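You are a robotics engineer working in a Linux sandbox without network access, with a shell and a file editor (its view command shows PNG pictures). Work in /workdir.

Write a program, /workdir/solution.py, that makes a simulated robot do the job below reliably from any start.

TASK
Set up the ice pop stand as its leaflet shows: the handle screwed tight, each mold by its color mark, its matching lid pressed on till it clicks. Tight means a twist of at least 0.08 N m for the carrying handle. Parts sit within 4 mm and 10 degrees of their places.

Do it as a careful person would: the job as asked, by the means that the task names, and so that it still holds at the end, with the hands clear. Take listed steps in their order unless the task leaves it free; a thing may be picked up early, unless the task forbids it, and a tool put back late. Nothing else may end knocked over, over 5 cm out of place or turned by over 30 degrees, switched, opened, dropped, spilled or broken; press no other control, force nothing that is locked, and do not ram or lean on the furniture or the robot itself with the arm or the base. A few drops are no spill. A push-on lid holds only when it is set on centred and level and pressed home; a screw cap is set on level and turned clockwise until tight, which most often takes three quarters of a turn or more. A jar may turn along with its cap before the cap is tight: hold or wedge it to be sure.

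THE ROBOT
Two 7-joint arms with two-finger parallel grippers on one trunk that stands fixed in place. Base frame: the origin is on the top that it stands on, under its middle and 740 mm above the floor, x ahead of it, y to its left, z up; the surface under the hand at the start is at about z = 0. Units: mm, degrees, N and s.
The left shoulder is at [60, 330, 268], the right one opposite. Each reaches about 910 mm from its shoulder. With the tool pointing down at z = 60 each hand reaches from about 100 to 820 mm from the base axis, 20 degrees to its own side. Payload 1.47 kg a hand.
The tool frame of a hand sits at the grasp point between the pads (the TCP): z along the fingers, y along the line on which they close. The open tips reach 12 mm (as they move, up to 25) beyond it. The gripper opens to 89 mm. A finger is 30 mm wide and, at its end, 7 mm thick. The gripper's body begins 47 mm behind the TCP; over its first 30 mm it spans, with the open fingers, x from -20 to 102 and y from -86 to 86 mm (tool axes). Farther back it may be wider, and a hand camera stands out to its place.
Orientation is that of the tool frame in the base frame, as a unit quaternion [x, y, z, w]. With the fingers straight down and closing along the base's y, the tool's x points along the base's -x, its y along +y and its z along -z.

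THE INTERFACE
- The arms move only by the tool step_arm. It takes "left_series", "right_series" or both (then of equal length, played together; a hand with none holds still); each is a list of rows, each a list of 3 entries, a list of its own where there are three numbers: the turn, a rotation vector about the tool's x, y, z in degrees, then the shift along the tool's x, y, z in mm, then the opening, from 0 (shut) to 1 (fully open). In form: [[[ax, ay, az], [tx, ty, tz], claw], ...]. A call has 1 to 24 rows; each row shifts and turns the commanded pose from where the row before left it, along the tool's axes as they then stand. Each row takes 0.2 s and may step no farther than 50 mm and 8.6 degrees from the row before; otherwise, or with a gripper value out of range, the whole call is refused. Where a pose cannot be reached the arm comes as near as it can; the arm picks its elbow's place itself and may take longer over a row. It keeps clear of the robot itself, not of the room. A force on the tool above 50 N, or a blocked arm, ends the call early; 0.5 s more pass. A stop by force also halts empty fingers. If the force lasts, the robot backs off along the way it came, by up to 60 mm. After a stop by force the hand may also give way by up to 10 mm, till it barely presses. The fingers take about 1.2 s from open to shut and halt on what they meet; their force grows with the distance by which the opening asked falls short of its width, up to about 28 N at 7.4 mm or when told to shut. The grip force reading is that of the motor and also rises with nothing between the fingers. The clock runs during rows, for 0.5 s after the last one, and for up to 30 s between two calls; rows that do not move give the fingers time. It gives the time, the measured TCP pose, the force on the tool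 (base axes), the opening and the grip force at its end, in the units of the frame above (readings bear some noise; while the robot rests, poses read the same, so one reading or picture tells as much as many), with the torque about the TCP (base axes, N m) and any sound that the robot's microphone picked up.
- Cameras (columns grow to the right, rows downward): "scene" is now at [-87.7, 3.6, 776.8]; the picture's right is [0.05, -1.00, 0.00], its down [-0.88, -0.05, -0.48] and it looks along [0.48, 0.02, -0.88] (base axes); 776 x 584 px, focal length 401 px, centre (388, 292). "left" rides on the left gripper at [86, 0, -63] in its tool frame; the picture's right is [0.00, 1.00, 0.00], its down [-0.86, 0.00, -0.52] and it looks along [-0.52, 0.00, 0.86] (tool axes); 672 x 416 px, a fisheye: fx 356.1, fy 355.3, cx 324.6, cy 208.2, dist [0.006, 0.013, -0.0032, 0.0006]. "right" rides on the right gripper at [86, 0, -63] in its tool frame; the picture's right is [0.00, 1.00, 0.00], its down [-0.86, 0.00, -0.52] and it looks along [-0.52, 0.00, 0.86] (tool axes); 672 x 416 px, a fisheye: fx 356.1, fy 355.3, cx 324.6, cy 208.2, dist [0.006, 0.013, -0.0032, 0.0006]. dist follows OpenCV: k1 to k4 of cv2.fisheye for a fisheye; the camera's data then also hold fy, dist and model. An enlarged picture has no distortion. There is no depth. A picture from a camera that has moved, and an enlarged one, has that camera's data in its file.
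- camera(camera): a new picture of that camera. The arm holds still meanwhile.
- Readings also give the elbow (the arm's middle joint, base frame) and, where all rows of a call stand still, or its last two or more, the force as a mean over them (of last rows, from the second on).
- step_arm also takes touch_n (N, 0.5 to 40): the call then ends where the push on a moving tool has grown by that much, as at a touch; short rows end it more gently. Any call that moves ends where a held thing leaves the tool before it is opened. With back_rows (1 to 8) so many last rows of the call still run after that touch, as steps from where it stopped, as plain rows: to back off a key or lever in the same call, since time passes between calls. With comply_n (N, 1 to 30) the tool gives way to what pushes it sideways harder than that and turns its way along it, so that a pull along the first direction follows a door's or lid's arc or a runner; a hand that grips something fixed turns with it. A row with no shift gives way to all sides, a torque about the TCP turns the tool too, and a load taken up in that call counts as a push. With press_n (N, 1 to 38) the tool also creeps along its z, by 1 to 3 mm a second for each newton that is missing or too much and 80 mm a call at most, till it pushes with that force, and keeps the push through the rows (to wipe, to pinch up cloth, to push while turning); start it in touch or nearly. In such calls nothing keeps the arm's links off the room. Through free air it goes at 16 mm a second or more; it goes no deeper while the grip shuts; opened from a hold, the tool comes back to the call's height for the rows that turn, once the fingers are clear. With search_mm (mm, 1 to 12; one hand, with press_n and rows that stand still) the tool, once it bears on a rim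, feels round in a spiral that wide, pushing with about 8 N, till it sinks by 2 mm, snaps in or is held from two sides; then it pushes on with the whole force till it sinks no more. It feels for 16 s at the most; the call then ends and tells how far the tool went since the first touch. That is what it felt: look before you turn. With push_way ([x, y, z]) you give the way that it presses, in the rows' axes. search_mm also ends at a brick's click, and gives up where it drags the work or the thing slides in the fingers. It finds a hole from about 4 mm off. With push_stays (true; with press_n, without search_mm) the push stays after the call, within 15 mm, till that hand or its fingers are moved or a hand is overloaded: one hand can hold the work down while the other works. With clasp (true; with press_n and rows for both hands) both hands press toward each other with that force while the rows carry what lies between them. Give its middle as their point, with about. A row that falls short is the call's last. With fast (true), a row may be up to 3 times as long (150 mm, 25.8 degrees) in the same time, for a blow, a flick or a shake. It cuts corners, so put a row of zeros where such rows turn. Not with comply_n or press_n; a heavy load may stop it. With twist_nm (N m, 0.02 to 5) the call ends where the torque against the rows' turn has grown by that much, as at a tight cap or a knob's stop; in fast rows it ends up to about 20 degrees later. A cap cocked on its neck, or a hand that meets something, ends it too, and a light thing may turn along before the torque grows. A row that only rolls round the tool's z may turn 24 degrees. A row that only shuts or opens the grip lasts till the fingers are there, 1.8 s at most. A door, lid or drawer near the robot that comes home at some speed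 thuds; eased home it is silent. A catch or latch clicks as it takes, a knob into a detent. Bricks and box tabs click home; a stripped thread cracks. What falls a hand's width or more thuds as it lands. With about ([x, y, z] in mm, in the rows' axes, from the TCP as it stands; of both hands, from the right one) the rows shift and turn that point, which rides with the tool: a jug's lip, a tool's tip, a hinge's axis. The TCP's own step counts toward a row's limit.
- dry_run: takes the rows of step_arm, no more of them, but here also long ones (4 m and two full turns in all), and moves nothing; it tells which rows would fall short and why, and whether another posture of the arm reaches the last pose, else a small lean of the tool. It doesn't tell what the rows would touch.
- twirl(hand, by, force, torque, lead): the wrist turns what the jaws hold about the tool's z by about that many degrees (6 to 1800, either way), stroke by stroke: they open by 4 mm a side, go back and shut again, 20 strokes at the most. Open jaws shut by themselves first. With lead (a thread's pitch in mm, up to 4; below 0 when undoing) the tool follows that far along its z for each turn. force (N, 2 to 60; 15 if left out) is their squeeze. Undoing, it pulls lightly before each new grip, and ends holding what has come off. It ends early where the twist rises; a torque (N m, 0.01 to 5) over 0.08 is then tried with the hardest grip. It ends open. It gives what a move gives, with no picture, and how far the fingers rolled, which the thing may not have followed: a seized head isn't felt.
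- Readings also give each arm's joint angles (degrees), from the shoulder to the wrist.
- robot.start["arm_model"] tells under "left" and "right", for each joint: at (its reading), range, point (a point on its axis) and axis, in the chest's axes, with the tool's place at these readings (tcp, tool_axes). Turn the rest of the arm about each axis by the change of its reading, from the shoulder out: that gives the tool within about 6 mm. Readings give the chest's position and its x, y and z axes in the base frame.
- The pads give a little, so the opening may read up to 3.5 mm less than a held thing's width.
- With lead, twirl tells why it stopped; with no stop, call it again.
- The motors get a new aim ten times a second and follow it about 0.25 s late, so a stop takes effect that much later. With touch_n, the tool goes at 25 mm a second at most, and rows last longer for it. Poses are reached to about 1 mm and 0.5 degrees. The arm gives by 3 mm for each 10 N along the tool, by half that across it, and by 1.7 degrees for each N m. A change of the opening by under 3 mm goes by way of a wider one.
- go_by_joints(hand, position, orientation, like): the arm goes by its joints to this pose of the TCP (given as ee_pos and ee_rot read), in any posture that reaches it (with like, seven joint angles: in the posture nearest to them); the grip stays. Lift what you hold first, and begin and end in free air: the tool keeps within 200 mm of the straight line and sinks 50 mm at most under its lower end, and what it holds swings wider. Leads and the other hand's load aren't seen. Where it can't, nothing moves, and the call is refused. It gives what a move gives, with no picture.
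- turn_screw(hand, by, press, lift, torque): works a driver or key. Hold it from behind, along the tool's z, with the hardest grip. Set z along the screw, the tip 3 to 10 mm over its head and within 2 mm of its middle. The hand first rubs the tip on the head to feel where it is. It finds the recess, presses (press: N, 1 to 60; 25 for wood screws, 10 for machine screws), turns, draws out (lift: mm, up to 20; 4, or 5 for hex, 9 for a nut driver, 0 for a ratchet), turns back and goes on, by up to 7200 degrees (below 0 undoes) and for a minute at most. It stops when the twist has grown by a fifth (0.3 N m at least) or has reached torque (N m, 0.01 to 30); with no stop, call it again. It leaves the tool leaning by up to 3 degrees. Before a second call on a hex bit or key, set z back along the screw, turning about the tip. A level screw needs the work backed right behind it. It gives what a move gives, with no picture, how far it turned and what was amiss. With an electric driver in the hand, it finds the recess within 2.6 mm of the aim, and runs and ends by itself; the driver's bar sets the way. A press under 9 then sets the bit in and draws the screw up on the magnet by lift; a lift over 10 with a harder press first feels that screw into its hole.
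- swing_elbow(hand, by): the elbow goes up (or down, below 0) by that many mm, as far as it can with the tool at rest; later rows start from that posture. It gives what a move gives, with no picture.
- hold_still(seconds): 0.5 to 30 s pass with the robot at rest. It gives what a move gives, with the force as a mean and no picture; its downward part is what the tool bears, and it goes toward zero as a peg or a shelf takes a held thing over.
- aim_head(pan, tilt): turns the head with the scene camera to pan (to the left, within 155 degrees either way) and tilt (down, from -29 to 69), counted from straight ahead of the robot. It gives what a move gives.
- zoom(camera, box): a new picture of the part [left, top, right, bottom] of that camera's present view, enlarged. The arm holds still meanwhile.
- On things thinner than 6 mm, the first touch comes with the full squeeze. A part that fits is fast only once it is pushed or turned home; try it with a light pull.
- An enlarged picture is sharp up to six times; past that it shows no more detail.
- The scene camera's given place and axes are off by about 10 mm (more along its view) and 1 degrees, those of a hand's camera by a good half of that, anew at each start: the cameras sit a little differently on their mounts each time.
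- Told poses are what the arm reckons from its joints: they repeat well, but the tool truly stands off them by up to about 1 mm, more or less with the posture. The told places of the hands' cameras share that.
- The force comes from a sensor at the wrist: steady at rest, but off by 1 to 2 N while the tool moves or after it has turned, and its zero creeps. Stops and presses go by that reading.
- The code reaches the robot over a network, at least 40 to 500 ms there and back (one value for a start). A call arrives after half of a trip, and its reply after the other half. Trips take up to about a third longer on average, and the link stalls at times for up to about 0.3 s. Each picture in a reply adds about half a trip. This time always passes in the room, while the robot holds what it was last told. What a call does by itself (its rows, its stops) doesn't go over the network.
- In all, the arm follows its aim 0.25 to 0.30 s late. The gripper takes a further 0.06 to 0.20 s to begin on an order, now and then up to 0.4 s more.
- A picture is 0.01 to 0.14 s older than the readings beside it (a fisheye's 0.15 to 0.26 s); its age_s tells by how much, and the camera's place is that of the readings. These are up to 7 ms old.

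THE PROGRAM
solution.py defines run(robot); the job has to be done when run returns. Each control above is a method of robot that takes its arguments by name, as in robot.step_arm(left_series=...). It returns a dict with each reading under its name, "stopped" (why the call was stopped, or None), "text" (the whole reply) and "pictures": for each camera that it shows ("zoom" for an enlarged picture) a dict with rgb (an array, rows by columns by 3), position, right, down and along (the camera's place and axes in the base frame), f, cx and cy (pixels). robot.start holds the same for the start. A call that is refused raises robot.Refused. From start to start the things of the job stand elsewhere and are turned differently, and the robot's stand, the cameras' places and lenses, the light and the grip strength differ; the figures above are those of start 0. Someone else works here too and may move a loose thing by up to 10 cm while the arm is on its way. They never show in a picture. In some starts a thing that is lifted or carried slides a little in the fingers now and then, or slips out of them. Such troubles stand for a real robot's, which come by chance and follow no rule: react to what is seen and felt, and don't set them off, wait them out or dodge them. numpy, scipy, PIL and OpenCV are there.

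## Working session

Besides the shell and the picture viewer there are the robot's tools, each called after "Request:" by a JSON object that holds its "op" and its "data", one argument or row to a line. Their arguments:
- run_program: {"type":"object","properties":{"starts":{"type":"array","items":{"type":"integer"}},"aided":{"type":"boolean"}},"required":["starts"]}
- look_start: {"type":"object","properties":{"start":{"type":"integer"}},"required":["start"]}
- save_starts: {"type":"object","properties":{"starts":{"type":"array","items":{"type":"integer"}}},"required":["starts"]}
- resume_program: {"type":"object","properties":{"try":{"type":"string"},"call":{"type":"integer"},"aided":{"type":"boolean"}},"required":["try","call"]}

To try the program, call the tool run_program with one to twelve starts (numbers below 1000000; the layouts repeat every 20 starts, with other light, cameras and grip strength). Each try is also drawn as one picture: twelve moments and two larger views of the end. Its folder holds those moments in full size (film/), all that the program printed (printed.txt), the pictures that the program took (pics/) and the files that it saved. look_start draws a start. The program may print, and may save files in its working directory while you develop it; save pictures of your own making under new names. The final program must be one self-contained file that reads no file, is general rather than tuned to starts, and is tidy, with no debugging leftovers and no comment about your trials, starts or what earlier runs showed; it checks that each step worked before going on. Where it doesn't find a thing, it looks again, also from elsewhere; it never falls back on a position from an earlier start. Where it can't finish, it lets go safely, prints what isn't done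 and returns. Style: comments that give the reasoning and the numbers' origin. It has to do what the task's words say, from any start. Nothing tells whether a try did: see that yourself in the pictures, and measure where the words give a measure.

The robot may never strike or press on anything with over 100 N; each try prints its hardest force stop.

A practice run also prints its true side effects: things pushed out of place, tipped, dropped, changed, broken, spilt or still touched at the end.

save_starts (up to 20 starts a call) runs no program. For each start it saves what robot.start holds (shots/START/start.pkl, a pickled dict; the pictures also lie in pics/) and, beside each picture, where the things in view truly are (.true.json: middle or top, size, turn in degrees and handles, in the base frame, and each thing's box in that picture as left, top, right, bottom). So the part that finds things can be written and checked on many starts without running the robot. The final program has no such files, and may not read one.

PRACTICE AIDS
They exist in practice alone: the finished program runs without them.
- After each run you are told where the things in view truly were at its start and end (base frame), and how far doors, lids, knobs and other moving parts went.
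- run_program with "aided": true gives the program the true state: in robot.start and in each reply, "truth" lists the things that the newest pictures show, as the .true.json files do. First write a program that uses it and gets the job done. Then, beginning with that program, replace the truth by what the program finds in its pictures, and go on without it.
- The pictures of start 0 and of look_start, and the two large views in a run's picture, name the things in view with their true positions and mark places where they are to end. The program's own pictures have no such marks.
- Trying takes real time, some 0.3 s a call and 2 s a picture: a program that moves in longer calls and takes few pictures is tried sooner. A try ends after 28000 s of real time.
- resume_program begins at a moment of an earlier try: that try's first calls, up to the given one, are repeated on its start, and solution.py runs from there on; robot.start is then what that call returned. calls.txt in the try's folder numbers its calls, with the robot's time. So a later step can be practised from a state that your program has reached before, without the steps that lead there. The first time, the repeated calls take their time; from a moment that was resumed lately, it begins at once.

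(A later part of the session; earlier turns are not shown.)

```bash
cd /workdir; cat src/60_survey.py
```

```text
# ---------------------------------------------------------------------------
# Finding things
# ---------------------------------------------------------------------------

WORK_AREA = (90.0, 600.0), (-440.0, 440.0)
WIDE_AREA = (-60.0, 720.0), (-620.0, 620.0)     # as far as a hand can pick something up
CERTAIN = 0.8   # support that ends a search
SURE = 0.6      # support of a fit that is believed: wrong ones mostly get under 0.4
FAIR = 0.52     # just over what a mold gets that has slid along its own length
LIKELY = 0.4    # enough where there is other evidence, or where a closer look will follow
FLAT = (3, 3, 0.3, 0.1, 0.1, 3)     # spread of a thing that can only slide on what it stands on
ANYHOW = (5, 5, 5, 8, 8, 8)
# How parts come to rest, as turns about their z and then their y; the usual way first.
RESTING = {"mold": ((0, -88.6), (90, -87.3), (0, 0), (0, 180)),
           "lid": ((0, 77), (0, 103), (90, 70), (90, 109)),
           "handle": ((0, 0), (0, 86))}


def resting(part, spot, way, yaw):
    """A part that rests in one of its ways with its middle over a spot of the ground."""
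    pose = turn(z=yaw) @ turn(y=way[1]) @ turn(z=way[0]) @ shift(z=-MIDDLES[part.kind])
    return shift(*spot) @ shift(z=-carry(pose, np.concatenate(part.shape))[:, 2].min()) @ pose


def turned(part, pose, *change):
    """A part's pose turned about its middle by a rotation vector in the base's axes."""
    return nudge(pose, np.array([0, 0, 0, *change]), part.middle(pose))


def attitudes(step):
    """Turns that point z every way, about so many degrees apart."""
    return [turn(z=yaw) @ turn(y=tilt) for tilt in range(0, 181, step)
            for yaw in np.arange(0, 360, step / max(np.sin(np.radians(tilt)), 0.01))]


def distinct(found, middle, count):
    """The first few poses that a search has found whose middles are 25 mm apart."""
    poses = []
    for _, pose in found:
        if len(poses) < count and all(np.linalg.norm(middle(pose) - middle(known)) > 25 for known in poses):
            poses.append(pose)
    return poses


def corners_of(part, margin, pose=None):
    """Points round a part, to enlarge a picture to."""
    cube = grid(1, 1, 1, 1)
    points = np.concatenate([carry(solid, cube) for solid in (part.pose if pose is None else pose) @ part.solid])
    return (points[:, None] + margin * cube).reshape(-1, 3)


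class Survey(Rig):
    """Knows where the parts are."""

    def __init__(self, robot):
        super().__init__(robot)
        self.stand, self.handle = Part("stand", "any"), Part("handle", None)
        self.molds = {colour: Part("mold", colour) for colour in LEAFLET_ORDER}
        self.lids = {colour: Part("lid", colour) for colour in LEAFLET_ORDER}
        self.parts = [self.stand, self.handle, *self.molds.values(), *self.lids.values()]
        self.seats = {}     # each colour's row and column in the stand
        self.rack = None
        self.first_looks = {}   # each area as the head saw it before anything was touched

    def base_of(self, part):
        """What a part is fitted to."""
        return self.molds[part.colour] if part.kind == "lid" else self.stand

    def seat(self, part):
        """The part's pose when it is fitted, but for half turns."""
        if part.kind == "mold":
            row, column = self.seats[part.colour]
            return self.stand.pose @ shift(row * SLOT_ROW, column * SEAT_PITCH, MOLD_LENGTH - SLOT_DEPTH)
        return self.base_of(part).pose

    def finder(self, part, views, least_seen=0.0):
        return Finder(views, part.shape, part.colour, self.things([part]), least_seen)

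    def overview(self, area=WORK_AREA):
        """An area as the head sees it, with the arms out of the way."""
        for arm in sorted(self.arms, key=lambda arm: -arm.sign * arm.pose[1, 3]):
            self.retire(arm)
        return self.look(None, np.array(list(itertools.product(*area, (0, 100)))))

    def close_views(self, points, count, part):
        """Views of some points round a part from the empty hands: from directions that are at
        least 35 degrees apart and in which little is in the way."""
        middle, options, views = (points.min(0) + points.max(0)) / 2, [], []
        probes, things = middle + grid(15, 30, 30) + (0, 0, 12), self.things([part]) + self.backdrop + TRUNK
        for arm, slant, yaw in itertools.product(self.arms, (30, 10, 45), (0, 45, 90, 135, 180, 240, 300)):
            goal = viewpoint(middle, yaw * arm.sign, slant, 290)
            hidden = blocked(carry(goal, CAMERA_IN_TOOL), probes, things).mean()
            options.append((hidden + 0.15 * (arm.sign * middle[1] < 0) + abs(slant - 30) / 400, arm, goal))
        for _, arm, goal in sorted(options, key=lambda option: option[0]):
            sight = carry(goal, CAMERA_IN_TOOL) - middle
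            if (len(views) < count and not arm.load
                    and all(angle_between(sight, view.origin - middle) > 35 for view in views)
                    and self.hand_room([goal], FULLY_OPEN) > 25 and self.reach(arm, [goal])):
                self.retire(self.other(arm))
                with contextlib.suppress(Trouble):
                    self.travel(arm, goal)
                    if arm.opening < FULLY_OPEN:    # shut fingers are in the middle of the picture
                        self.grip(arm, FULLY_OPEN)
                    views.append(self.look(arm, points))
        return views

    def side_view(self, helper, part):
        """A held part as the other hand sees it from its end of the stand: one view, or none."""
        for swing, slant in itertools.product((0, 20, -20, 40, -40, 55, -55), (60, 45)):
            goal = viewpoint(part.middle(), heading(self.stand.pose) - 90 * helper.sign + swing, slant, 340)
            track = self.hand_room([goal], helper.width) > 25 and self.reach(helper, [goal])
            if track and self.arm_room(helper, [goal], track) > 20:
                with contextlib.suppress(Trouble):
                    self.travel(helper, goal)
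                    view = self.look(helper, corners_of(part, 35))
                    self.retire(helper)
                    return [view]
        return []

    # -- The first look

    def survey(self):
        for part in self.parts:
            part.pose = None
        for arm in self.arms:
            self.grip(arm, FULLY_OPEN)
        scene = self.overview()
        self.stand.pose = self.find_stand(scene)
        self.find_rack([scene])
        views = [view for arm in self.arms for view in self.calibrate_hand(arm)]
        scene = self.overview()
        self.calibrate_head(scene)
        self.first_looks = {area: self.overview(area) for area in (WORK_AREA, WIDE_AREA)}
        self.read_marks(views)
        self.find_rack(views + [scene])
        for mold in self.molds.values():
            self.find_mold(mold, views + [scene])
        self.find_handle(views + [scene])

    def find_stand(self, view):
        marks = Finder([view], SHAPES["stand"], "any")
        seeds = [shift(*spot) @ turn(z=yaw) for spot in grid(60, 120, 180) + (270, 0, STAND_TOP)
                 for yaw in range(-90, 90, 9)]
        found = marks.search(seeds, grid(6, 30, 30), 6)[:4]
        seeds = [pose @ turn(z=yaw) for _, pose in found for yaw in (-6, -3, 0, 3, 6)]
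        support, pose = marks.best(seeds, grid(2, 6, 6), 2, (5, 5, 20, 0.1, 0.1, 3))
        if support < SURE:
            raise Trouble("the stand was not found")
        # The scale tells the head's error, not the stand's height: back along the line of sight.
        sight = pose[:3, 3] - view.origin
        return shift(*(view.origin + sight * (STAND_TOP - view.origin[2]) / sight[2])) @ turn(z=heading(pose))

    def sighting(self, view):
        """The stand as one view shows it whose camera may be off: (support, pose)."""
        seeds = [self.stand.pose @ shift(z=up) @ turn(z=yaw) for yaw in (-2, 0, 2) for up in range(-24, 25, 8)]
        return self.finder(self.stand, [view]).best(seeds, grid(3, 42, 42), 3, (10, 10, 15, 1.5, 1.5, 2), tries=3)

    def calibrate_hand(self, arm):
        """Look at the marks from near and far and from three sides to learn the mount's error.

        The handle isn't found yet, so only over the stand does the hand go below its height.
        """
        views, sightings = [], []
        for yaw, slant, away in ((180, 30, 290), (90, 35, 260), (0, 31, 165), (0, 5, 270)):
            goal = viewpoint(self.stand.pose[:3, 3], yaw * arm.sign, slant, away)
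            if self.hand_room([goal], arm.width) > 20 and self.reach(arm, [goal]):
                self.travel(arm, goal)
                view = self.look(arm)
                support, pose = self.sighting(view)
                if support > 0.7:
                    views.append(view)
                    sightings.append(pose)
        self.retire(arm)
        if len(views) < 3:
            raise Trouble(f"the {arm.side} camera did not find the stand")
        # The second hand is tied to the first one's result, so that the two agree.
        spread = (30, 30, 0.3, 3) if arm is self.arms[0] else (0.7, 0.7, 0.3, 0.3)
        error, pose, slack = calibrate(views, sightings, self.stand.pose, spread)
        if slack > 1.2:
            raise Trouble("the stand moved while it was looked at")
        self.cameras[arm.side].error, self.stand.pose = error, pose
        return views

    def calibrate_head(self, view):
        support, pose = self.sighting(view)
        if support < SURE:
            raise Trouble("the head did not find the stand")
        self.cameras["scene"].error = calibrate([view], [pose], self.stand.pose, (0.3, 0.3, 0.3, 0.2))[0]

    def read_marks(self, views):
        """Give each colour the seat whose mark shows it best."""
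        score = np.zeros((6, 6))
        for view in views:
            shares = view.shares()
            for seat, (row, column) in enumerate(SEATS):
                points = carry(self.stand.pose, grid(2, 2, 12) + (row * MARK_ROW, column * SEAT_PITCH, 0))
                uv = view.project(points)[None]
                seen = view.shows(uv) & ~blocked(view.origin, points, self.things([self.stand]) + view.hands)
                score[:, seat] += [np.mean(sample(shares[colour], uv) * seen) for colour in LEAFLET_ORDER]
        seats = linear_sum_assignment(-score)[1]
        if score[range(6), seats].min() < 1.0:
            raise Trouble("the stand's marks could not be read")
        self.seats = {colour: SEATS[seat] for colour, seat in zip(LEAFLET_ORDER, seats)}

    def place_rack(self, pose):
        self.rack, self.fixtures = pose, [pose @ plate for plate in RACK_PLATES]

    def find_rack(self, views):
        """Find the rack by the six lids' plates, and then each lid in it."""
        plates = Finder(views[-1:], [SHAPES["lid"][0] + (x, y, 0) for x, y in RACK_PLACES], "any")
        seeds = [shift(*spot) @ turn(z=yaw) for spot in grid(60, 120, 120) + (400, 0, RACK_TOP) for yaw in (-8, 0, 8)]
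        support, pose = plates.best(seeds, grid(4, 32, 32), 4, (5, 5, 0.1, 0.1, 0.1, 4))
        if support < LIKELY:
            raise Trouble("the rack was not found")
        self.place_rack(pose)
        self.backdrop, self.boards = [pose @ LEAFLET, pose @ WALL], [pose @ board for board in BOARDS]
        places = [self.rack @ shift(x, y) for x, y in RACK_PLACES]
        for lid in self.lids.values():
            lid.pose = None
        for lid in self.lids.values():
            support, pose = self.finder(lid, views).best(places, grid(2, 6, 6), 2, (4, 4, 0.5, 0.5, 0.5, 4), tries=1)
            lid.pose = pose if support > LIKELY else None

    def ground(self, area, step):
        """A map of points on what a part could lie on: the stand, the rack, or else a board."""
        x, y = np.meshgrid(np.arange(*area[0], step), np.arange(*area[1], step), indexing="ij")
        points = np.stack([x, y, np.full_like(x, BOARD_TOP)], -1)
        for solid, top in ((self.stand.pose @ self.stand.solid[0], STAND_TOP), (self.rack @ RACK, RACK_TOP)):
            points[(np.abs(carry(inverse(solid), points)[..., :2]) < 1).all(-1), 2] = top
        return points

    def spots(self, part, view, area):
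        """Places on the ground where a view shows a part's colour, or has changed."""
        points = self.ground(area, 4.0) + (0, 0, 15)
        uv = view.project(points)
        amount = view.shows(uv)
        if part.colour:     # all but the colour of its twin, which is known
            for solid in self.things([part, self.stand])[len(self.fixtures):] + view.hands:
                amount &= ~blocked(view.origin, points.reshape(-1, 3), [grown(solid, 4)]).reshape(amount.shape)
            amount = amount * sample(view.likeness(part.colour, 1.0), uv)
        if view.fresh is not None:
            amount = amount * np.maximum(sample(view.fresh, uv), 0.35 if part.colour else 0)
        return patches(amount, points, 6 if part.colour else 12) - (0, 0, 15)

    def candidates(self, part, views, spots, ways, within=28):
        """Poses at which views may show a part at rest near some spots: the best at each place,
        the best first."""
        step, twist = (4.0, 12) if part.colour else (3.0, 8)
        # Upright, the handle looks the same from all sides and the others after a half turn.
        upright_yaws = range(0, 180, twist) if part.colour else (0,)
        shapes = [resting(part, (0, 0, 0), way, yaw) for way in ways
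                  for yaw in (range(0, 360, twist) if way[1] % 180 else upright_yaws)]
        spots = spots[views[-1].shows(views[-1].project(spots))]
        seeds = [shift(*spot) @ shape for spot in spots for shape in shapes]
        return distinct(self.finder(part, views).search(seeds, grid(step, within, within), step), part.middle, 6)

    def find_at_rest(self, part, views, seeds, needed):
        """Take the best of some poses; if it is in doubt, only as a hint for a closer look."""
        part.pose = None
        if seeds:
            support, pose = self.finder(part, views).best(seeds, grid(2, 8, 8), 2, (5, 5, 1, 0.1, 0.1, 6), tries=12)
            if support > needed:
                part.pose = pose
            elif part.hint is None:
                part.hint = pose

    def find_mold(self, mold, views):
        """Look for a mold on its flat side; the last view is the head's. From afar its taper
        hardly shows, so it is tried both ways round."""
        found = self.candidates(mold, views[-1:], self.spots(mold, views[-1], WORK_AREA), RESTING["mold"][:1])
        self.find_at_rest(mold, views, [turned(mold, pose, 0, 0, yaw) for pose in found[:2] for yaw in (0, 180)], LIKELY)

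    def find_handle(self, views):
        """Look for the upright handle everywhere: in the head's view, and in all views together,
        which tell it better from stray edges where the hands see it too."""
        spots = self.ground(WORK_AREA, 28.0).reshape(-1, 3)
        self.find_at_rest(self.handle, views, [pose for some in (views[-1:], views) for pose in self.candidates(
            self.handle, some, spots, RESTING["handle"][:1], 14)], SURE)

    # -- Looking again

    def sight(self, part, views, spread, needed=SURE):
        """Bring a part's pose up to date; tells whether it is still about where it was."""
        frame, finder = shift(*part.middle()), self.finder(part, views)
        support, pose = finder.fit(part.pose, spread, frame)
        if support < 0.75:
            seeds = [turned(part, part.pose, 0, 0, yaw) for yaw in (-8, -4, 0, 4, 8)]
            other_support, other = finder.best(seeds, grid(2, 12, 12), 2, spread, frame)
            if other_support > support + 0.05:
                support, pose = other_support, other
        if support < needed:
            return False
        if part is self.stand:
            for other in self.parts:
                if other.fitted:
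                    other.pose = pose @ inverse(part.pose) @ other.pose
        part.pose = pose
        return True

    def in_place(self, part, views):
        """Whether views, or else closer ones from elsewhere, show a part within 4 mm and 6 degrees
        of its seat. If not, its pose is what they do show."""
        seat = self.seat(part)
        for again in (False, True):
            part.pose = seat
            if again:
                views = self.close_views(corners_of(part, 30), 2, part)
            if not self.sight(part, views, (1.5, 1.5, 1.5, 2, 2, 2), LIKELY):
                part.pose = None
            elif distance(part.pose, seat) < 4 and angle_between(part.pose[:3, 2], seat[:3, 2]) < 6:
                part.pose = seat
                return True
        return False

    def pin_to_stand(self, view):
        """Shift a view's camera so that it shows the slots where the stand is held to be. What it
        then measures near the stand is free of the errors of arm and mount."""
        support, pose = Finder([view], SLOTS, None, self.things([self.stand])).fit(
            self.stand.pose, (2, 2, 0.1, 0.1, 0.1, 0.5), reach=2.5)
        if support < SURE:
            raise Trouble("the stand is not where it was")
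        view.origin = view.origin - (pose - self.stand.pose)[:3, 3]

    def sight_load(self, arm, views):
        """Measure how a held part sits: between the pads it slides and swivels, but stays centred."""
        part, pads = arm.load, arm.pose @ shift(z=PAD_MIDDLE)
        finder, spread = self.finder(part, views), (2, 0.7, 2, 3, 4, 3)
        support, pose = finder.fit(part.pose, spread, pads)
        if support < 0.75:
            seeds = [pads @ turn(y=swivel) @ inverse(pads) @ part.pose for swivel in range(-45, 46, 5)]
            other_support, other = finder.best(seeds, grid(2, x=20, z=24) @ pads[:3, :3].T, 2, spread, pads, tries=3)
            if other_support > support + 0.05:
                support, pose = other_support, other
        if support < LIKELY:
            raise Trouble(f"the {part.name} is not seen in the {arm.side} hand")
        part.pose, arm.hold = pose, inverse(arm.pose) @ pose

    def follow(self, group, frame, view):
        """How a group of parts that stand on one thing has slid, as a motion; None if it is not seen."""
        shape = [carry(inverse(frame) @ part.pose, points) for part in group if part.colour for points in part.shape]
        colours = {part.colour for part in group if part.colour}
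        finder = Finder([view], shape, colours.pop() if len(colours) == 1 else "any")
        support, pose = finder.fit(frame, FLAT)
        if support < SURE:
            seeds = [shift(*spot) @ frame @ turn(z=yaw) for spot in grid(52, 104, 104) for yaw in range(-48, 49, 6)]
            found = finder.search(seeds, grid(4, 28, 28), 4)[:4]
            seeds = [pose @ turn(z=yaw) for _, pose in found for yaw in (-3, 0, 3)]
            support, pose = finder.best(seeds, grid(2, 4, 4), 2, FLAT, tries=4)
        return pose @ inverse(frame) if support > FAIR else None

    def look_round(self):
        """See anew where everything is. A loose part that is not where it was counts as lost."""
        scene = self.overview()
        group = [self.stand] + [part for part in self.parts if part.fitted]
        motion = self.follow(group, self.stand.pose, scene)
        if motion is None:
            raise Trouble("the stand was not found")
        for part in group:
            part.pose = motion @ part.pose
        loose = [part for part in self.parts if part not in group + [arm.load for arm in self.arms]
                 and part.pose is not None]
        racked = [part for part in loose if part.kind == "lid" and gap(part.pose @ part.solid, self.rack @ RACK) < -20]
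        motion = self.follow(racked, self.rack, scene) if racked else None
        if motion is not None:
            self.place_rack(motion @ self.rack)
            for lid in racked:
                lid.pose = motion @ lid.pose
        for part in loose:
            known = part.pose
            if not self.sight(part, [scene], FLAT, FAIR):
                part.hint, part.pose = known, None
                if part.kind == "mold":
                    self.find_mold(part, [scene])
            elif distance(part.pose, known) < 6:    # the head is no surer than that
                part.pose = known

    def could_be(self, part, pose):
        """Whether a pose is above the table and leaves room for the other parts: a mold can pass for
        its lid, and the other way round. A lid's plug and stick don't count, as they go into a mold."""
        others = [solid for other in self.parts[1:] if other is not part and other.pose is not None
                  for solid in other.pose @ other.solid[:2]]
        return lowest(pose @ part.solid) > -8 and gap(pose @ part.solid[:2], others + self.backdrop[1:]) > -8

    def best_of(self, part, fits):
        return max([(0.0, None)] + [fit for fit in fits if self.could_be(part, fit[1])], key=lambda fit: fit[0])

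    def fit_handle(self, views, near):
        """The handle, however it lies near a point: (support, pose).

        Gleams and shadows along its thin shaft catch a fit that begins a few mm off. So the knob
        is found first, and the shaft is swung about that, coarsely and then finely.
        """
        things, pieces, pivot = self.things([self.handle]), self.handle.shape, shift(z=KNOB_MIDDLE)
        seeds = [shift(*spot) for spot in grid(36, 108, 108, 72) + (*near[:2], 102)]
        found = KnobFinder(views, BALL, None, things).search(seeds, grid(4, 18, 18, 18), 4)
        seeds = [ball @ attitude @ inverse(pivot) for ball in distinct(found, lambda pose: pose[:3, 3], 6)
                 for attitude in attitudes(8) if (ball @ attitude @ inverse(pivot))[2, 3] > -5]
        fits = []
        for _, pose in Finder(views, pieces[1:2], None, things).search(seeds, grid(3, 3, 3, 3), 4)[:4]:
            _, pose = Finder(views, pieces[2:], None, things).best(
                [pose], grid(1.5, 6, 6, 6), 1.5, (3, 3, 3, 1, 1, 1), pose @ pivot)
            seeds = [pose @ pivot @ turn(*swing) @ inverse(pivot) for swing in grid(1, 7, 7)]
            fits.append(self.finder(self.handle, views, least_seen=0.5).best(
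                seeds, grid(1, 1, 1, 1), 1, np.ones(6), pose @ pivot, tries=6))
        return self.best_of(self.handle, fits)

    def fit_coloured(self, part, views, guess, eye):
        """A mold or lid, however it lies near a guess that was made from an eye: (support, pose)."""
        middle, half = part.middle(guess), shift(z=MIDDLES[part.kind])
        finder = self.finder(part, views, least_seen=0.5)

        def refined(seeds, within):
            """The best fit near some seeds, and the same end for end, which has much the same outline."""
            fit = finder.best(seeds, grid(3, within, within, within), 3, ANYHOW, tries=5)
            flipped = [fit[1] @ half @ turn(y=180) @ shift(z=along) @ inverse(half) for along in range(-30, 31, 15)]
            return [fit, finder.best(flipped, grid(3, 9, 9, 9), 3, ANYHOW)]

        # If it lies on something, it is nearer to the eye than was thought, or one end of it is.
        sight = (eye - middle) / np.linalg.norm(eye - middle)
        seeds = [shift(*(nearer * sight)) @ turned(part, guess, *(tilt * np.cross(guess[:3, 2], sight)))
                 for nearer in range(-18, 64, 9) for tilt in range(-32, 33, 8)]
        fits = [finder.fit(guess, ANYHOW)] + refined(seeds, 9)
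        if self.best_of(part, fits)[0] <= CERTAIN:
            seeds = [shift(*middle) @ attitude @ turn(z=roll) @ inverse(half)
                     for attitude in attitudes(18) for roll in range(0, 180, 45)]
            found = (pose for _, pose in finder.search(seeds, grid(7, 35, 35, 35), 7) if self.could_be(part, pose))
            seeds = [turned(part, pose, *change) for pose in itertools.islice(found, 6) for change in grid(9, 9, 9, 9)]
            fits += refined(seeds + [guess], 6)
        return self.best_of(part, fits)

    def locate(self, part, guess, eye):
        """Go and look at a part that may have been seen from an eye: (support, pose)."""
        views = self.close_views(part.middle(guess) + grid(85, 85, 85, 85), 3, part)
        if len(views) < 2:
            return 0.0, None
        return self.fit_coloured(part, views, guess, eye) if part.colour else self.fit_handle(views, part.middle(guess))

    def lookouts(self, part):
        """Views to seek a lost part in, each with its area: from the head, which knows what has
        changed, then, if it has a colour to tell it by, from the hands, which see what the head can't."""
        for area in (WORK_AREA, WIDE_AREA):
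            yield self.overview(area).compare(self.first_looks[area]), area
        for y in (0, 260, -260) if part.colour else ():
            for view in self.close_views(grid(170, 170, 170) + (330, y, 0), 2, part):
                yield view, WIDE_AREA

    def guesses(self, part, view, area):
        """Poses of a lost part that are worth a closer look, the likeliest first."""
        def fitting(poses, needed):
            fits = [self.finder(part, [view], least_seen=0.5).fit(pose, ANYHOW) for pose in poses if pose is not None]
            return [pose for support, pose in sorted(fits, key=lambda fit: -fit[0])
                    if support > needed and self.could_be(part, pose)]

        # It may have dropped into its seat, or back to where it came from.
        yield from fitting([self.seat(part), part.home], SURE)
        spots = self.spots(part, view, area)
        found = fitting(self.candidates(part, [view], spots, RESTING[part.kind]), 0.25)
        yield from found[:1]
        # Wedged or half hidden, it fits no way of resting, but it still shows as a patch.
        yield from (resting(part, spot, RESTING[part.kind][0], 0) for spot in spots[:1 if part.colour else 3])
        yield from found[1:2]

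    def leads(self, part):
        """All guesses at a lost part, each with the eye that it was seen from."""
        if part.hint is not None:
            yield part.hint, part.middle(part.hint) + (0, 0, 500)
        for view, area in self.lookouts(part):
            yield from ((guess, view.origin) for guess in self.guesses(part, view, area))
        for spot in () if part.colour else sorted(grid(160, 160, 320) + (310, 0, 0), key=lambda spot: abs(spot[1])):
            yield shift(*spot) @ shift(z=-30), None     # the whole table, bit by bit

    def hunt(self, part):
        """Find a lost part, however it lies."""
        tried, best = [], (0.0, None)
        for guess, eye in self.leads(part):
            if all(np.linalg.norm(part.middle(guess) - spot) > 25 for spot in tried):
                tried.append(part.middle(guess))
                best = max(best, self.locate(part, guess, eye), key=lambda fit: fit[0])
                if best[0] > SURE:
                    break
        if best[0] <= FAIR:
            part.searches += 1
            raise Trouble(f"the {part.name} was not found")
        part.pose, part.hint = best[1], None
```

```bash
cd /workdir; cat src/50_rig.py src/20_shapes.py
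```

```text
SPARE_JOINTS = np.array([12, 12, 12, 8, 12, 12, 16])    # degrees that plans leave for corrections
ARMS_APART = 178.0      # the robot holds an arm back at 155 to 190 mm from the other's middle line,
COLUMN_APART = 150.0    # and its wrist at about this far from its own column's


class Rig:
    """Both arms and the three cameras, with moves that keep clear of all that is known."""

    def __init__(self, robot):
        self.robot = robot
        self.arms = [Arm(robot.start, side) for side in ("left", "right")]
        self.cameras = {arm.side: Camera(robot, arm.side, robot.start["pictures"][arm.side], arm.pose)
                        for arm in self.arms}
        self.parts = []
        self.fixtures = []  # boxes round the rack
        self.backdrop = []  # and round the leaflet and the wall; these are wide of the mark, so they hide nothing
        self.boards = []    # and round the boards, which only fingertips and dragged parts come near
        self.barred = []    # where an arm fell short: (arm, pose)
        self.clicks = 0     # how many the microphone has picked up
        self.call("aim_head", pan=0.0, tilt=62.0)   # the middle of the work is then mid-picture
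        self.cameras["scene"] = Camera(robot, "scene", robot.camera(camera="scene")["pictures"]["scene"], np.eye(4))

    def other(self, arm):
        return self.arms[arm is self.arms[0]]

    def call(self, control, **arguments):
        try:
            reply = getattr(self.robot, control)(**arguments)
        except self.robot.Refused as refusal:
            raise Trouble(f"{control} was refused: {refusal}") from None
        for arm in self.arms:
            arm.read(reply)
        self.clicks += bool(re.search("heard:.*(snap|click)", reply["text"]))
        return reply

    def look(self, arm=None, points=None):
        """A view from a hand's camera or, without an arm, from the head."""
        hands = [part for each in self.arms for part in each.hand()]
        if arm is None:
            links = [part for each in self.arms for part in each.links(each.joints)]
            return self.cameras["scene"].take(np.eye(4), hands + links, points)
        return self.cameras[arm.side].take(arm.pose, arm.hand()[:6] + self.other(arm).hand(), points)

    # -- Keeping clear

    def things(self, but=()):
        """Boxes round the known things."""
        return self.fixtures + [solid for part in self.parts if part.pose is not None and part not in but
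                                for solid in part.pose @ part.solid]

    def hand_room(self, poses, opening, but=(), load=None, floor=None):
        """The least gap between a hand at these poses, with its load's boxes, and the things.

        Given a floor, the fingers may reach down to it; else they too stay above the clutter.
        """
        hand = np.array(poses)[:, None] @ hand_boxes(opening)
        things = self.things(but) + self.backdrop + TRUNK
        room = min(gap(hand, things), gap(hand if floor is None else hand[:, 4:], CLUTTER))
        if floor is not None and (lowest(hand) < floor or gap(hand[:, :4], self.boards) < 0):
            return -1.0
        if load is not None:
            room = min(room, gap(np.array(poses)[:, None] @ load, things))
        return room

    def arm_room(self, arm, poses, track, other_pose=None, other_joints=None):
        """The least gap between an arm along a path and the other arm, or its links and the things."""
        other = self.other(arm)
        if other_pose is None:
            other_pose, other_joints = other.pose, other.joints
        links = np.array([arm.links(joints) for joints in track])
        hand = np.array(poses)[:, None] @ hand_boxes(arm.width)
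        other_hand = list(other_pose @ hand_boxes(other.width))
        # The joint model is good to 6 mm, and the robot's elbow strays some more from its guess.
        return min(gap(links, other_hand + self.things([arm.load]) + self.backdrop) - 15,
                   gap(hand, other.links(other_joints)) - 15, gap(hand, other_hand),
                   self.elbow_room(arm, track, other_joints))

    def elbow_room(self, arm, track, other_joints):
        """How far an arm stays from where the robot would hold it back, from itself or the other one."""
        bones, others = np.array([arm.bones(joints) for joints in track]), self.other(arm).bones(other_joints)
        return min(cdist(bones.reshape(-1, 3), others.reshape(-1, 3)).min() - ARMS_APART,
                   cdist(bones[:, 3:].reshape(-1, 3), bones[0, 0]).min() - COLUMN_APART)

    def reach(self, arm, poses):
        """The joint angles along these poses when the arm comes to them from its rest, with the
        other one at its own; or None."""
        if any(who is arm and distance(pose, barred) < 25 and misturn(pose, barred) < 4
               for who, barred in self.barred for pose in poses):
            return None
        for extra_roll in (0, 360, -360):
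            track = arm.follow(self.leg(arm.rest, poses[0], extra_roll), arm.rest_joints, spare=SPARE_JOINTS)
            track = track and arm.follow(poses, track[-1], spare=SPARE_JOINTS)
            if track and self.elbow_room(arm, track, self.other(arm).rest_joints) > 3:
                return track
        return None

    @staticmethod
    def leg(start, goal, extra_roll):
        """A straight way in rows of at most 40 mm and 8 degrees."""
        fine = glide(start, goal, (0.05,), extra_roll)[0]
        count = max(1, int(np.ceil(20 * max(distance(start, fine) / 40, misturn(start, fine) / 8))))
        return list(glide(start, goal, np.arange(1, count + 1) / count, extra_roll))

    def route(self, arm, goal, onward=()):
        """Poses that take a hand to a goal in free air: straight, or else up, across and down.
        The arm arrives in a posture from which it can go onward."""
        load = arm.hold @ arm.load.solid if arm.load else None

        def room(poses):
            return self.hand_room(poses, max(arm.width, arm.opening), [arm.load], load)

        # No more room is asked for on the way than there is at its ends.
        wanted = min(18.0, room([arm.pose]) - 1, room([goal]) - 1)
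        apart = min(3.0, self.arm_room(arm, [arm.pose], [arm.joints]) - 2)
        aside = np.array([340.0, 240 * arm.sign, 340])
        best = -np.inf, None
        for height, turn_aside in ((0, None), (220, None), (280, None), (350, None), (300, 0), (300, 1)):
            first, last = raised(arm.pose, height), raised(goal, height)
            for extra_roll in (0, 360, -360):
                if turn_aside is None:
                    across = self.leg(first, last, extra_roll)
                else:   # All turning is done before or after a stop out at the arm's own side.
                    via = (first, last)[turn_aside].copy()
                    via[:3, 3] = aside
                    across = (self.leg(first, via, extra_roll * turn_aside)
                              + self.leg(via, last, extra_roll * (1 - turn_aside)))
                poses = (stepped(arm.pose, [first], 30) if distance(arm.pose, first) else []) + across
                poses += stepped(last, [goal], 30) if distance(last, goal) else []
                track = arm.follow(poses, arm.joints, spare=5.0)
                if track and arm.follow([goal, *stepped(goal, onward, 20)], track[-1], spare=5.0):
                    spare = min(room(stepped(arm.pose, poses, 15, 5)) - wanted,
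                                self.arm_room(arm, poses, track) - apart)
                    if spare >= 0:
                        return poses
                    best = max(best, (spare, poses), key=lambda item: item[0])
                    break
        if best[0] < min(0.0, 5 - wanted):
            raise Trouble(f"the {arm.side} arm has no clear way")
        return best[1]

    # -- Moving

    def play(self, arm, poses, **options):
        """Play poses as rows, and a still one so that a picture finds the arm at rest.

        Gives the last reply; only a touch that was asked for may end the rows early.
        """
        poses = list(poses) + ([] if options else [poses[-1]])
        for begin in range(0, len(poses), 24):
            rows, before = [], arm.pose
            for pose in poses[begin:begin + 24]:
                step = inverse(before) @ pose
                turning = rotation_vector(step)
                turning *= min(1.0, 8.55 / (np.linalg.norm(turning) + 1e-9))
                rows.append([turning.tolist(), step[:3, 3].tolist(), min(1.0, arm.opening / FULLY_OPEN)])
                before = before @ shift(*step[:3, 3]) @ turn(*turning)
            reply = self.call("step_arm", **{f"{arm.side}_series": rows}, **options)
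            self.check_load(arm)
            if options and reply["stopped"]:
                break
            if not options and (distance(arm.pose, before) > 6 or misturn(arm.pose, before) > 4):
                self.barred.append((arm, poses[-1]))
                raise Trouble(f"the {arm.side} arm fell short")
        return reply

    def check_load(self, arm):
        """Fingers that have shut further get time to shut fully, which shows that they are empty."""
        if arm.load and arm.width < max(1.5, arm.held_width - 2):
            self.call("hold_still", seconds=1.0)
            arm.held_width = arm.width
            if arm.width < 1.5:
                part, arm.load = arm.load, None
                part.pose = None
                self.grip(arm, 12.0)    # till it opens, the robot goes on reporting the loss
                raise Trouble(f"the {part.name} slipped out of the {arm.side} hand")

    def move(self, arm, *corners):
        """Straight from corner to corner."""
        self.play(arm, stepped(arm.pose, corners, 20))

    def feel(self, arm, *corners, force=6.0, stride=5.0):
        """The same, slowly, till a touch; gives how far from the last corner that ended."""
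        self.play(arm, stepped(arm.pose, corners, stride), touch_n=force)
        return distance(arm.pose, corners[-1])

    def ease(self, arm, *corners):
        """Slowly through a tight place where nothing should touch."""
        if self.feel(arm, *corners) > 4:
            raise Trouble(f"something is in the way of the {arm.side} hand")

    def free_way(self, arm, goal, onward):
        """A route; if the joints have wandered too far for one, the arm first goes to its rest."""
        try:
            return self.route(arm, goal, onward)
        except Trouble:
            self.retire(arm, always=True)
            return self.route(arm, goal, onward)

    def travel(self, arm, goal, *onward):
        self.play(arm, self.free_way(arm, goal, onward))

    def rehearse(self, arm, way):
        """Whether the robot, which keeps wide of its own body, would let an arm go to a way and along it."""
        self.retire(self.other(arm))
        try:
            poses = self.free_way(arm, way[0], way[1:]) + way[1:]
            poses = poses[::-1][::1 + len(poses) // 24][::-1]
            steps = [inverse(before) @ after for before, after in zip([arm.pose] + poses, poses)]
            rows = [[rotation_vector(step).tolist(), step[:3, 3].tolist(), 0.6] for step in steps]
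            return f"{arm.side} hand would fall short" not in self.robot.dry_run(**{f"{arm.side}_series": rows})
        except (Trouble, self.robot.Refused):
            return False

    def grip(self, arm, opening):
        arm.opening = opening
        self.call("step_arm", **{f"{arm.side}_series": [[[0, 0, 0], [0, 0, 0], min(1.0, opening / FULLY_OPEN)]]})

    def retire(self, arm, always=False):
        """Take an arm to its rest, and its elbow back up if it has wandered."""
        if distance(arm.pose, arm.rest) > 10:
            try:
                poses = self.route(arm, arm.rest)
            except Trouble:     # too wound up for a straight way: up over everything, then by the joints
                clear = [shift(0, side * arm.sign) @ raised(arm.pose, z) for z in (330, 270) for side in (0, 100)]
                clear = [pose for pose in clear if arm.can_go([pose])]
                if not clear:
                    raise
                poses = stepped(arm.pose, clear[:1], 20)
            self.play(arm, poses)
        if np.abs(arm.joints - arm.rest_joints).max() > (3 if always else 12):
            self.call("go_by_joints", hand=arm.side, position=arm.rest[:3, 3].tolist(), like=arm.rest_joints.tolist(),
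                      orientation=Rotation.from_matrix(arm.rest[:3, :3]).as_quat().tolist())


# ---------------------------------------------------------------------------
# The parts, measured in close-up pictures. Each has z up as it is fitted, y along its width
# and x across it.
# ---------------------------------------------------------------------------

LEAFLET_ORDER = ("yellow", "blue", "pink", "purple", "black", "green")

STAND_TOP = 37.0        # the stand's frame is in the middle of its top face
SLOT_DEPTH = 29.5
STUD_HEIGHT = 12.0
SEATS = [(row, column) for row in (1, -1) for column in (-1, 0, 1)]
SEAT_PITCH = 66.0
SLOT_ROW = 32.0
MARK_ROW = 50.5
MOLD_LENGTH = 85.0      # a mold's frame is in the middle of its rim
STICK_LENGTH = 62.0     # a lid's frame is under its plate
PLUG_LENGTH = 6.0
TAB_TOP = 44.0
HANDLE_LENGTH = 143.0   # the handle's frame is in the mouth of its socket
BOARD_TOP = 10.0
RACK_TOP = 80.0
RACK_PLACES = [(row * 34.0, column * 76.0) for row in (1, -1) for column in (-1, 0, 1)]
RING = 32               # points round each level of a piece


def piece(power, *levels):
    """Points of a convex piece through superellipses, each (z, size in x, size in y).

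    The power is 2 for a round piece; the higher it is, the sharper are the corners.
    """
    angles = np.arange(RING) * 2 * np.pi / RING
    ring = np.stack([np.cos(angles), np.sin(angles)], 1).round(9)
    ring = np.sign(ring) * np.abs(ring) ** (2 / power)
    return np.concatenate([np.c_[ring * (x / 2, y / 2), np.full(len(ring), z)] for z, x, y in levels])


# What the cameras look for: lists of convex pieces. Of the stand, these are its colour marks.
SHAPES = {
    "stand": [piece(200, (0, 9, 34)) + (row * MARK_ROW, column * SEAT_PITCH, 0) for row, column in SEATS],
    "mold": [piece(5, (0, 23.6, 45.6), (-83, 19.6, 37.6), (-MOLD_LENGTH, 16.5, 34.5))],
    "lid": [piece(30, (0, 28, 50), (1.3, 30, 52), (2.7, 30, 52), (4, 28, 50)),
            piece(8, (4, 10, 22), (42, 10, 22), (43.4, 8.8, 20.8), (TAB_TOP, 6, 18)),
            piece(200, (0, 17.5, 35), (-4, 17.5, 35), (-PLUG_LENGTH, 13.5, 31)),
            piece(200, (-PLUG_LENGTH, 3, 11), (-59, 3, 11), (-STICK_LENGTH, 1.5, 6))],
    "handle": [piece(2, (0, 16, 16), (13, 16, 16), (14, 14, 14)),
               piece(2, (14, 12, 12), (117, 12, 12)),
               piece(2, (117, 24, 24), (121, 32, 32), (138, 32, 32), (HANDLE_LENGTH, 24, 24))],
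}
KNOB_MIDDLE = 130.0     # from any side the handle's knob looks much like this ball
BALL = [piece(2, *[(16.5 * np.sin(a), 33 * np.cos(a), 33 * np.cos(a)) for a in np.radians(range(-75, 76, 15))])]
SLOTS = [piece(200, (0, 24, 44)) + (row * SLOT_ROW, column * SEAT_PITCH, 0) for row, column in SEATS]

# What the hands keep clear of: boxes. Four of them make an octagon round the handle's knob.
SOLIDS = {
    "stand": np.array([box((-60, 60), (-105, 105), (-STAND_TOP, 0))]),
    "mold": np.array([box((-12, 12), (-23, 23), (-42, 0)), box((-11, 11), (-21, 21), (-MOLD_LENGTH, -42))]),
    "lid": np.array([box((-15, 15), (-26, 26), (0, 4)), box((-5, 5), (-11, 11), (4, TAB_TOP)),
                     box((-9, 9), (-18, 18), (-PLUG_LENGTH, 0)), box((-2, 2), (-6, 6), (-STICK_LENGTH, 0))]),
    "handle": np.array([box((-7, 7), (-7, 7), (0, 117))]
                       + [turn(z=a) @ box((-16, 16), (-6.7, 6.7), (117, HANDLE_LENGTH)) for a in range(0, 180, 45)]),
}
MIDDLES = {"stand": 0.0, "mold": -MOLD_LENGTH / 2, "lid": 4.0, "handle": 85.0}   # along z, as seen

CLUTTER = box((-200, 900), (-900, 900), (-40, 33))  # the table, and the boards with their rails
# The robot's fixed parts: foot, plate and pole under its head, and the arms' columns as octagons.
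TRUNK = [box((-52, 52), (-52, 52), (0, 60)), box((-100, 78), (-30, 30), (55, 112)), box((-60, 28), (-22, 22), (100, 800))]
POSTS = (0, 0), (60, 330), (60, -330)
TRUNK += [shift(*post) @ turn(z=a) @ box((-65, 65), (-27, 27), (0, 400)) for post in POSTS[1:] for a in (0, 45, 90, 135)]
# In the frame of the rack's six places. It is open in front, with a board to either side; behind it
# the leaflet leans back to the wall.
RACK = box((-65, 75), (-115, 115), (-RACK_TOP, 0))
RACK_PLATES = [box((-62, 75), (-115, 115), (-5, 0)), box((-65, 75), (-118, 118), (-RACK_TOP, -74)),
               box((-62, 75), (104, 113), (-74, -5)), box((-62, 75), (-113, -104), (-74, -5))]
BOARDS = [box((-235, 20), side, (-RACK_TOP, BOARD_TOP - RACK_TOP - 1)) for side in ((130, 325), (-325, -130))]
LEAFLET = shift(75, 0, -RACK_TOP) @ turn(y=26) @ box((0, 100), (-250, 240), (0, 310))
WALL = box((255, 500), (-1500, 1500), (-100, 1200))


class Part:
    """A part: where it is, and whether it is fitted."""

    def __init__(self, kind, colour):
        self.kind, self.colour = kind, colour
        self.name = f"{colour} {kind}" if colour in LEAFLET_ORDER else kind
        self.shape, self.solid = SHAPES[kind], SOLIDS[kind]
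        self.pose = None        # None while it is lost
        self.hint = None        # about where it should be then
        self.home = None        # where it was last picked up
        self.searches = 0       # that did not find it
        self.fitted = False

    def middle(self, pose=None):
        return carry(self.pose if pose is None else pose, (0, 0, MIDDLES[self.kind]))
```

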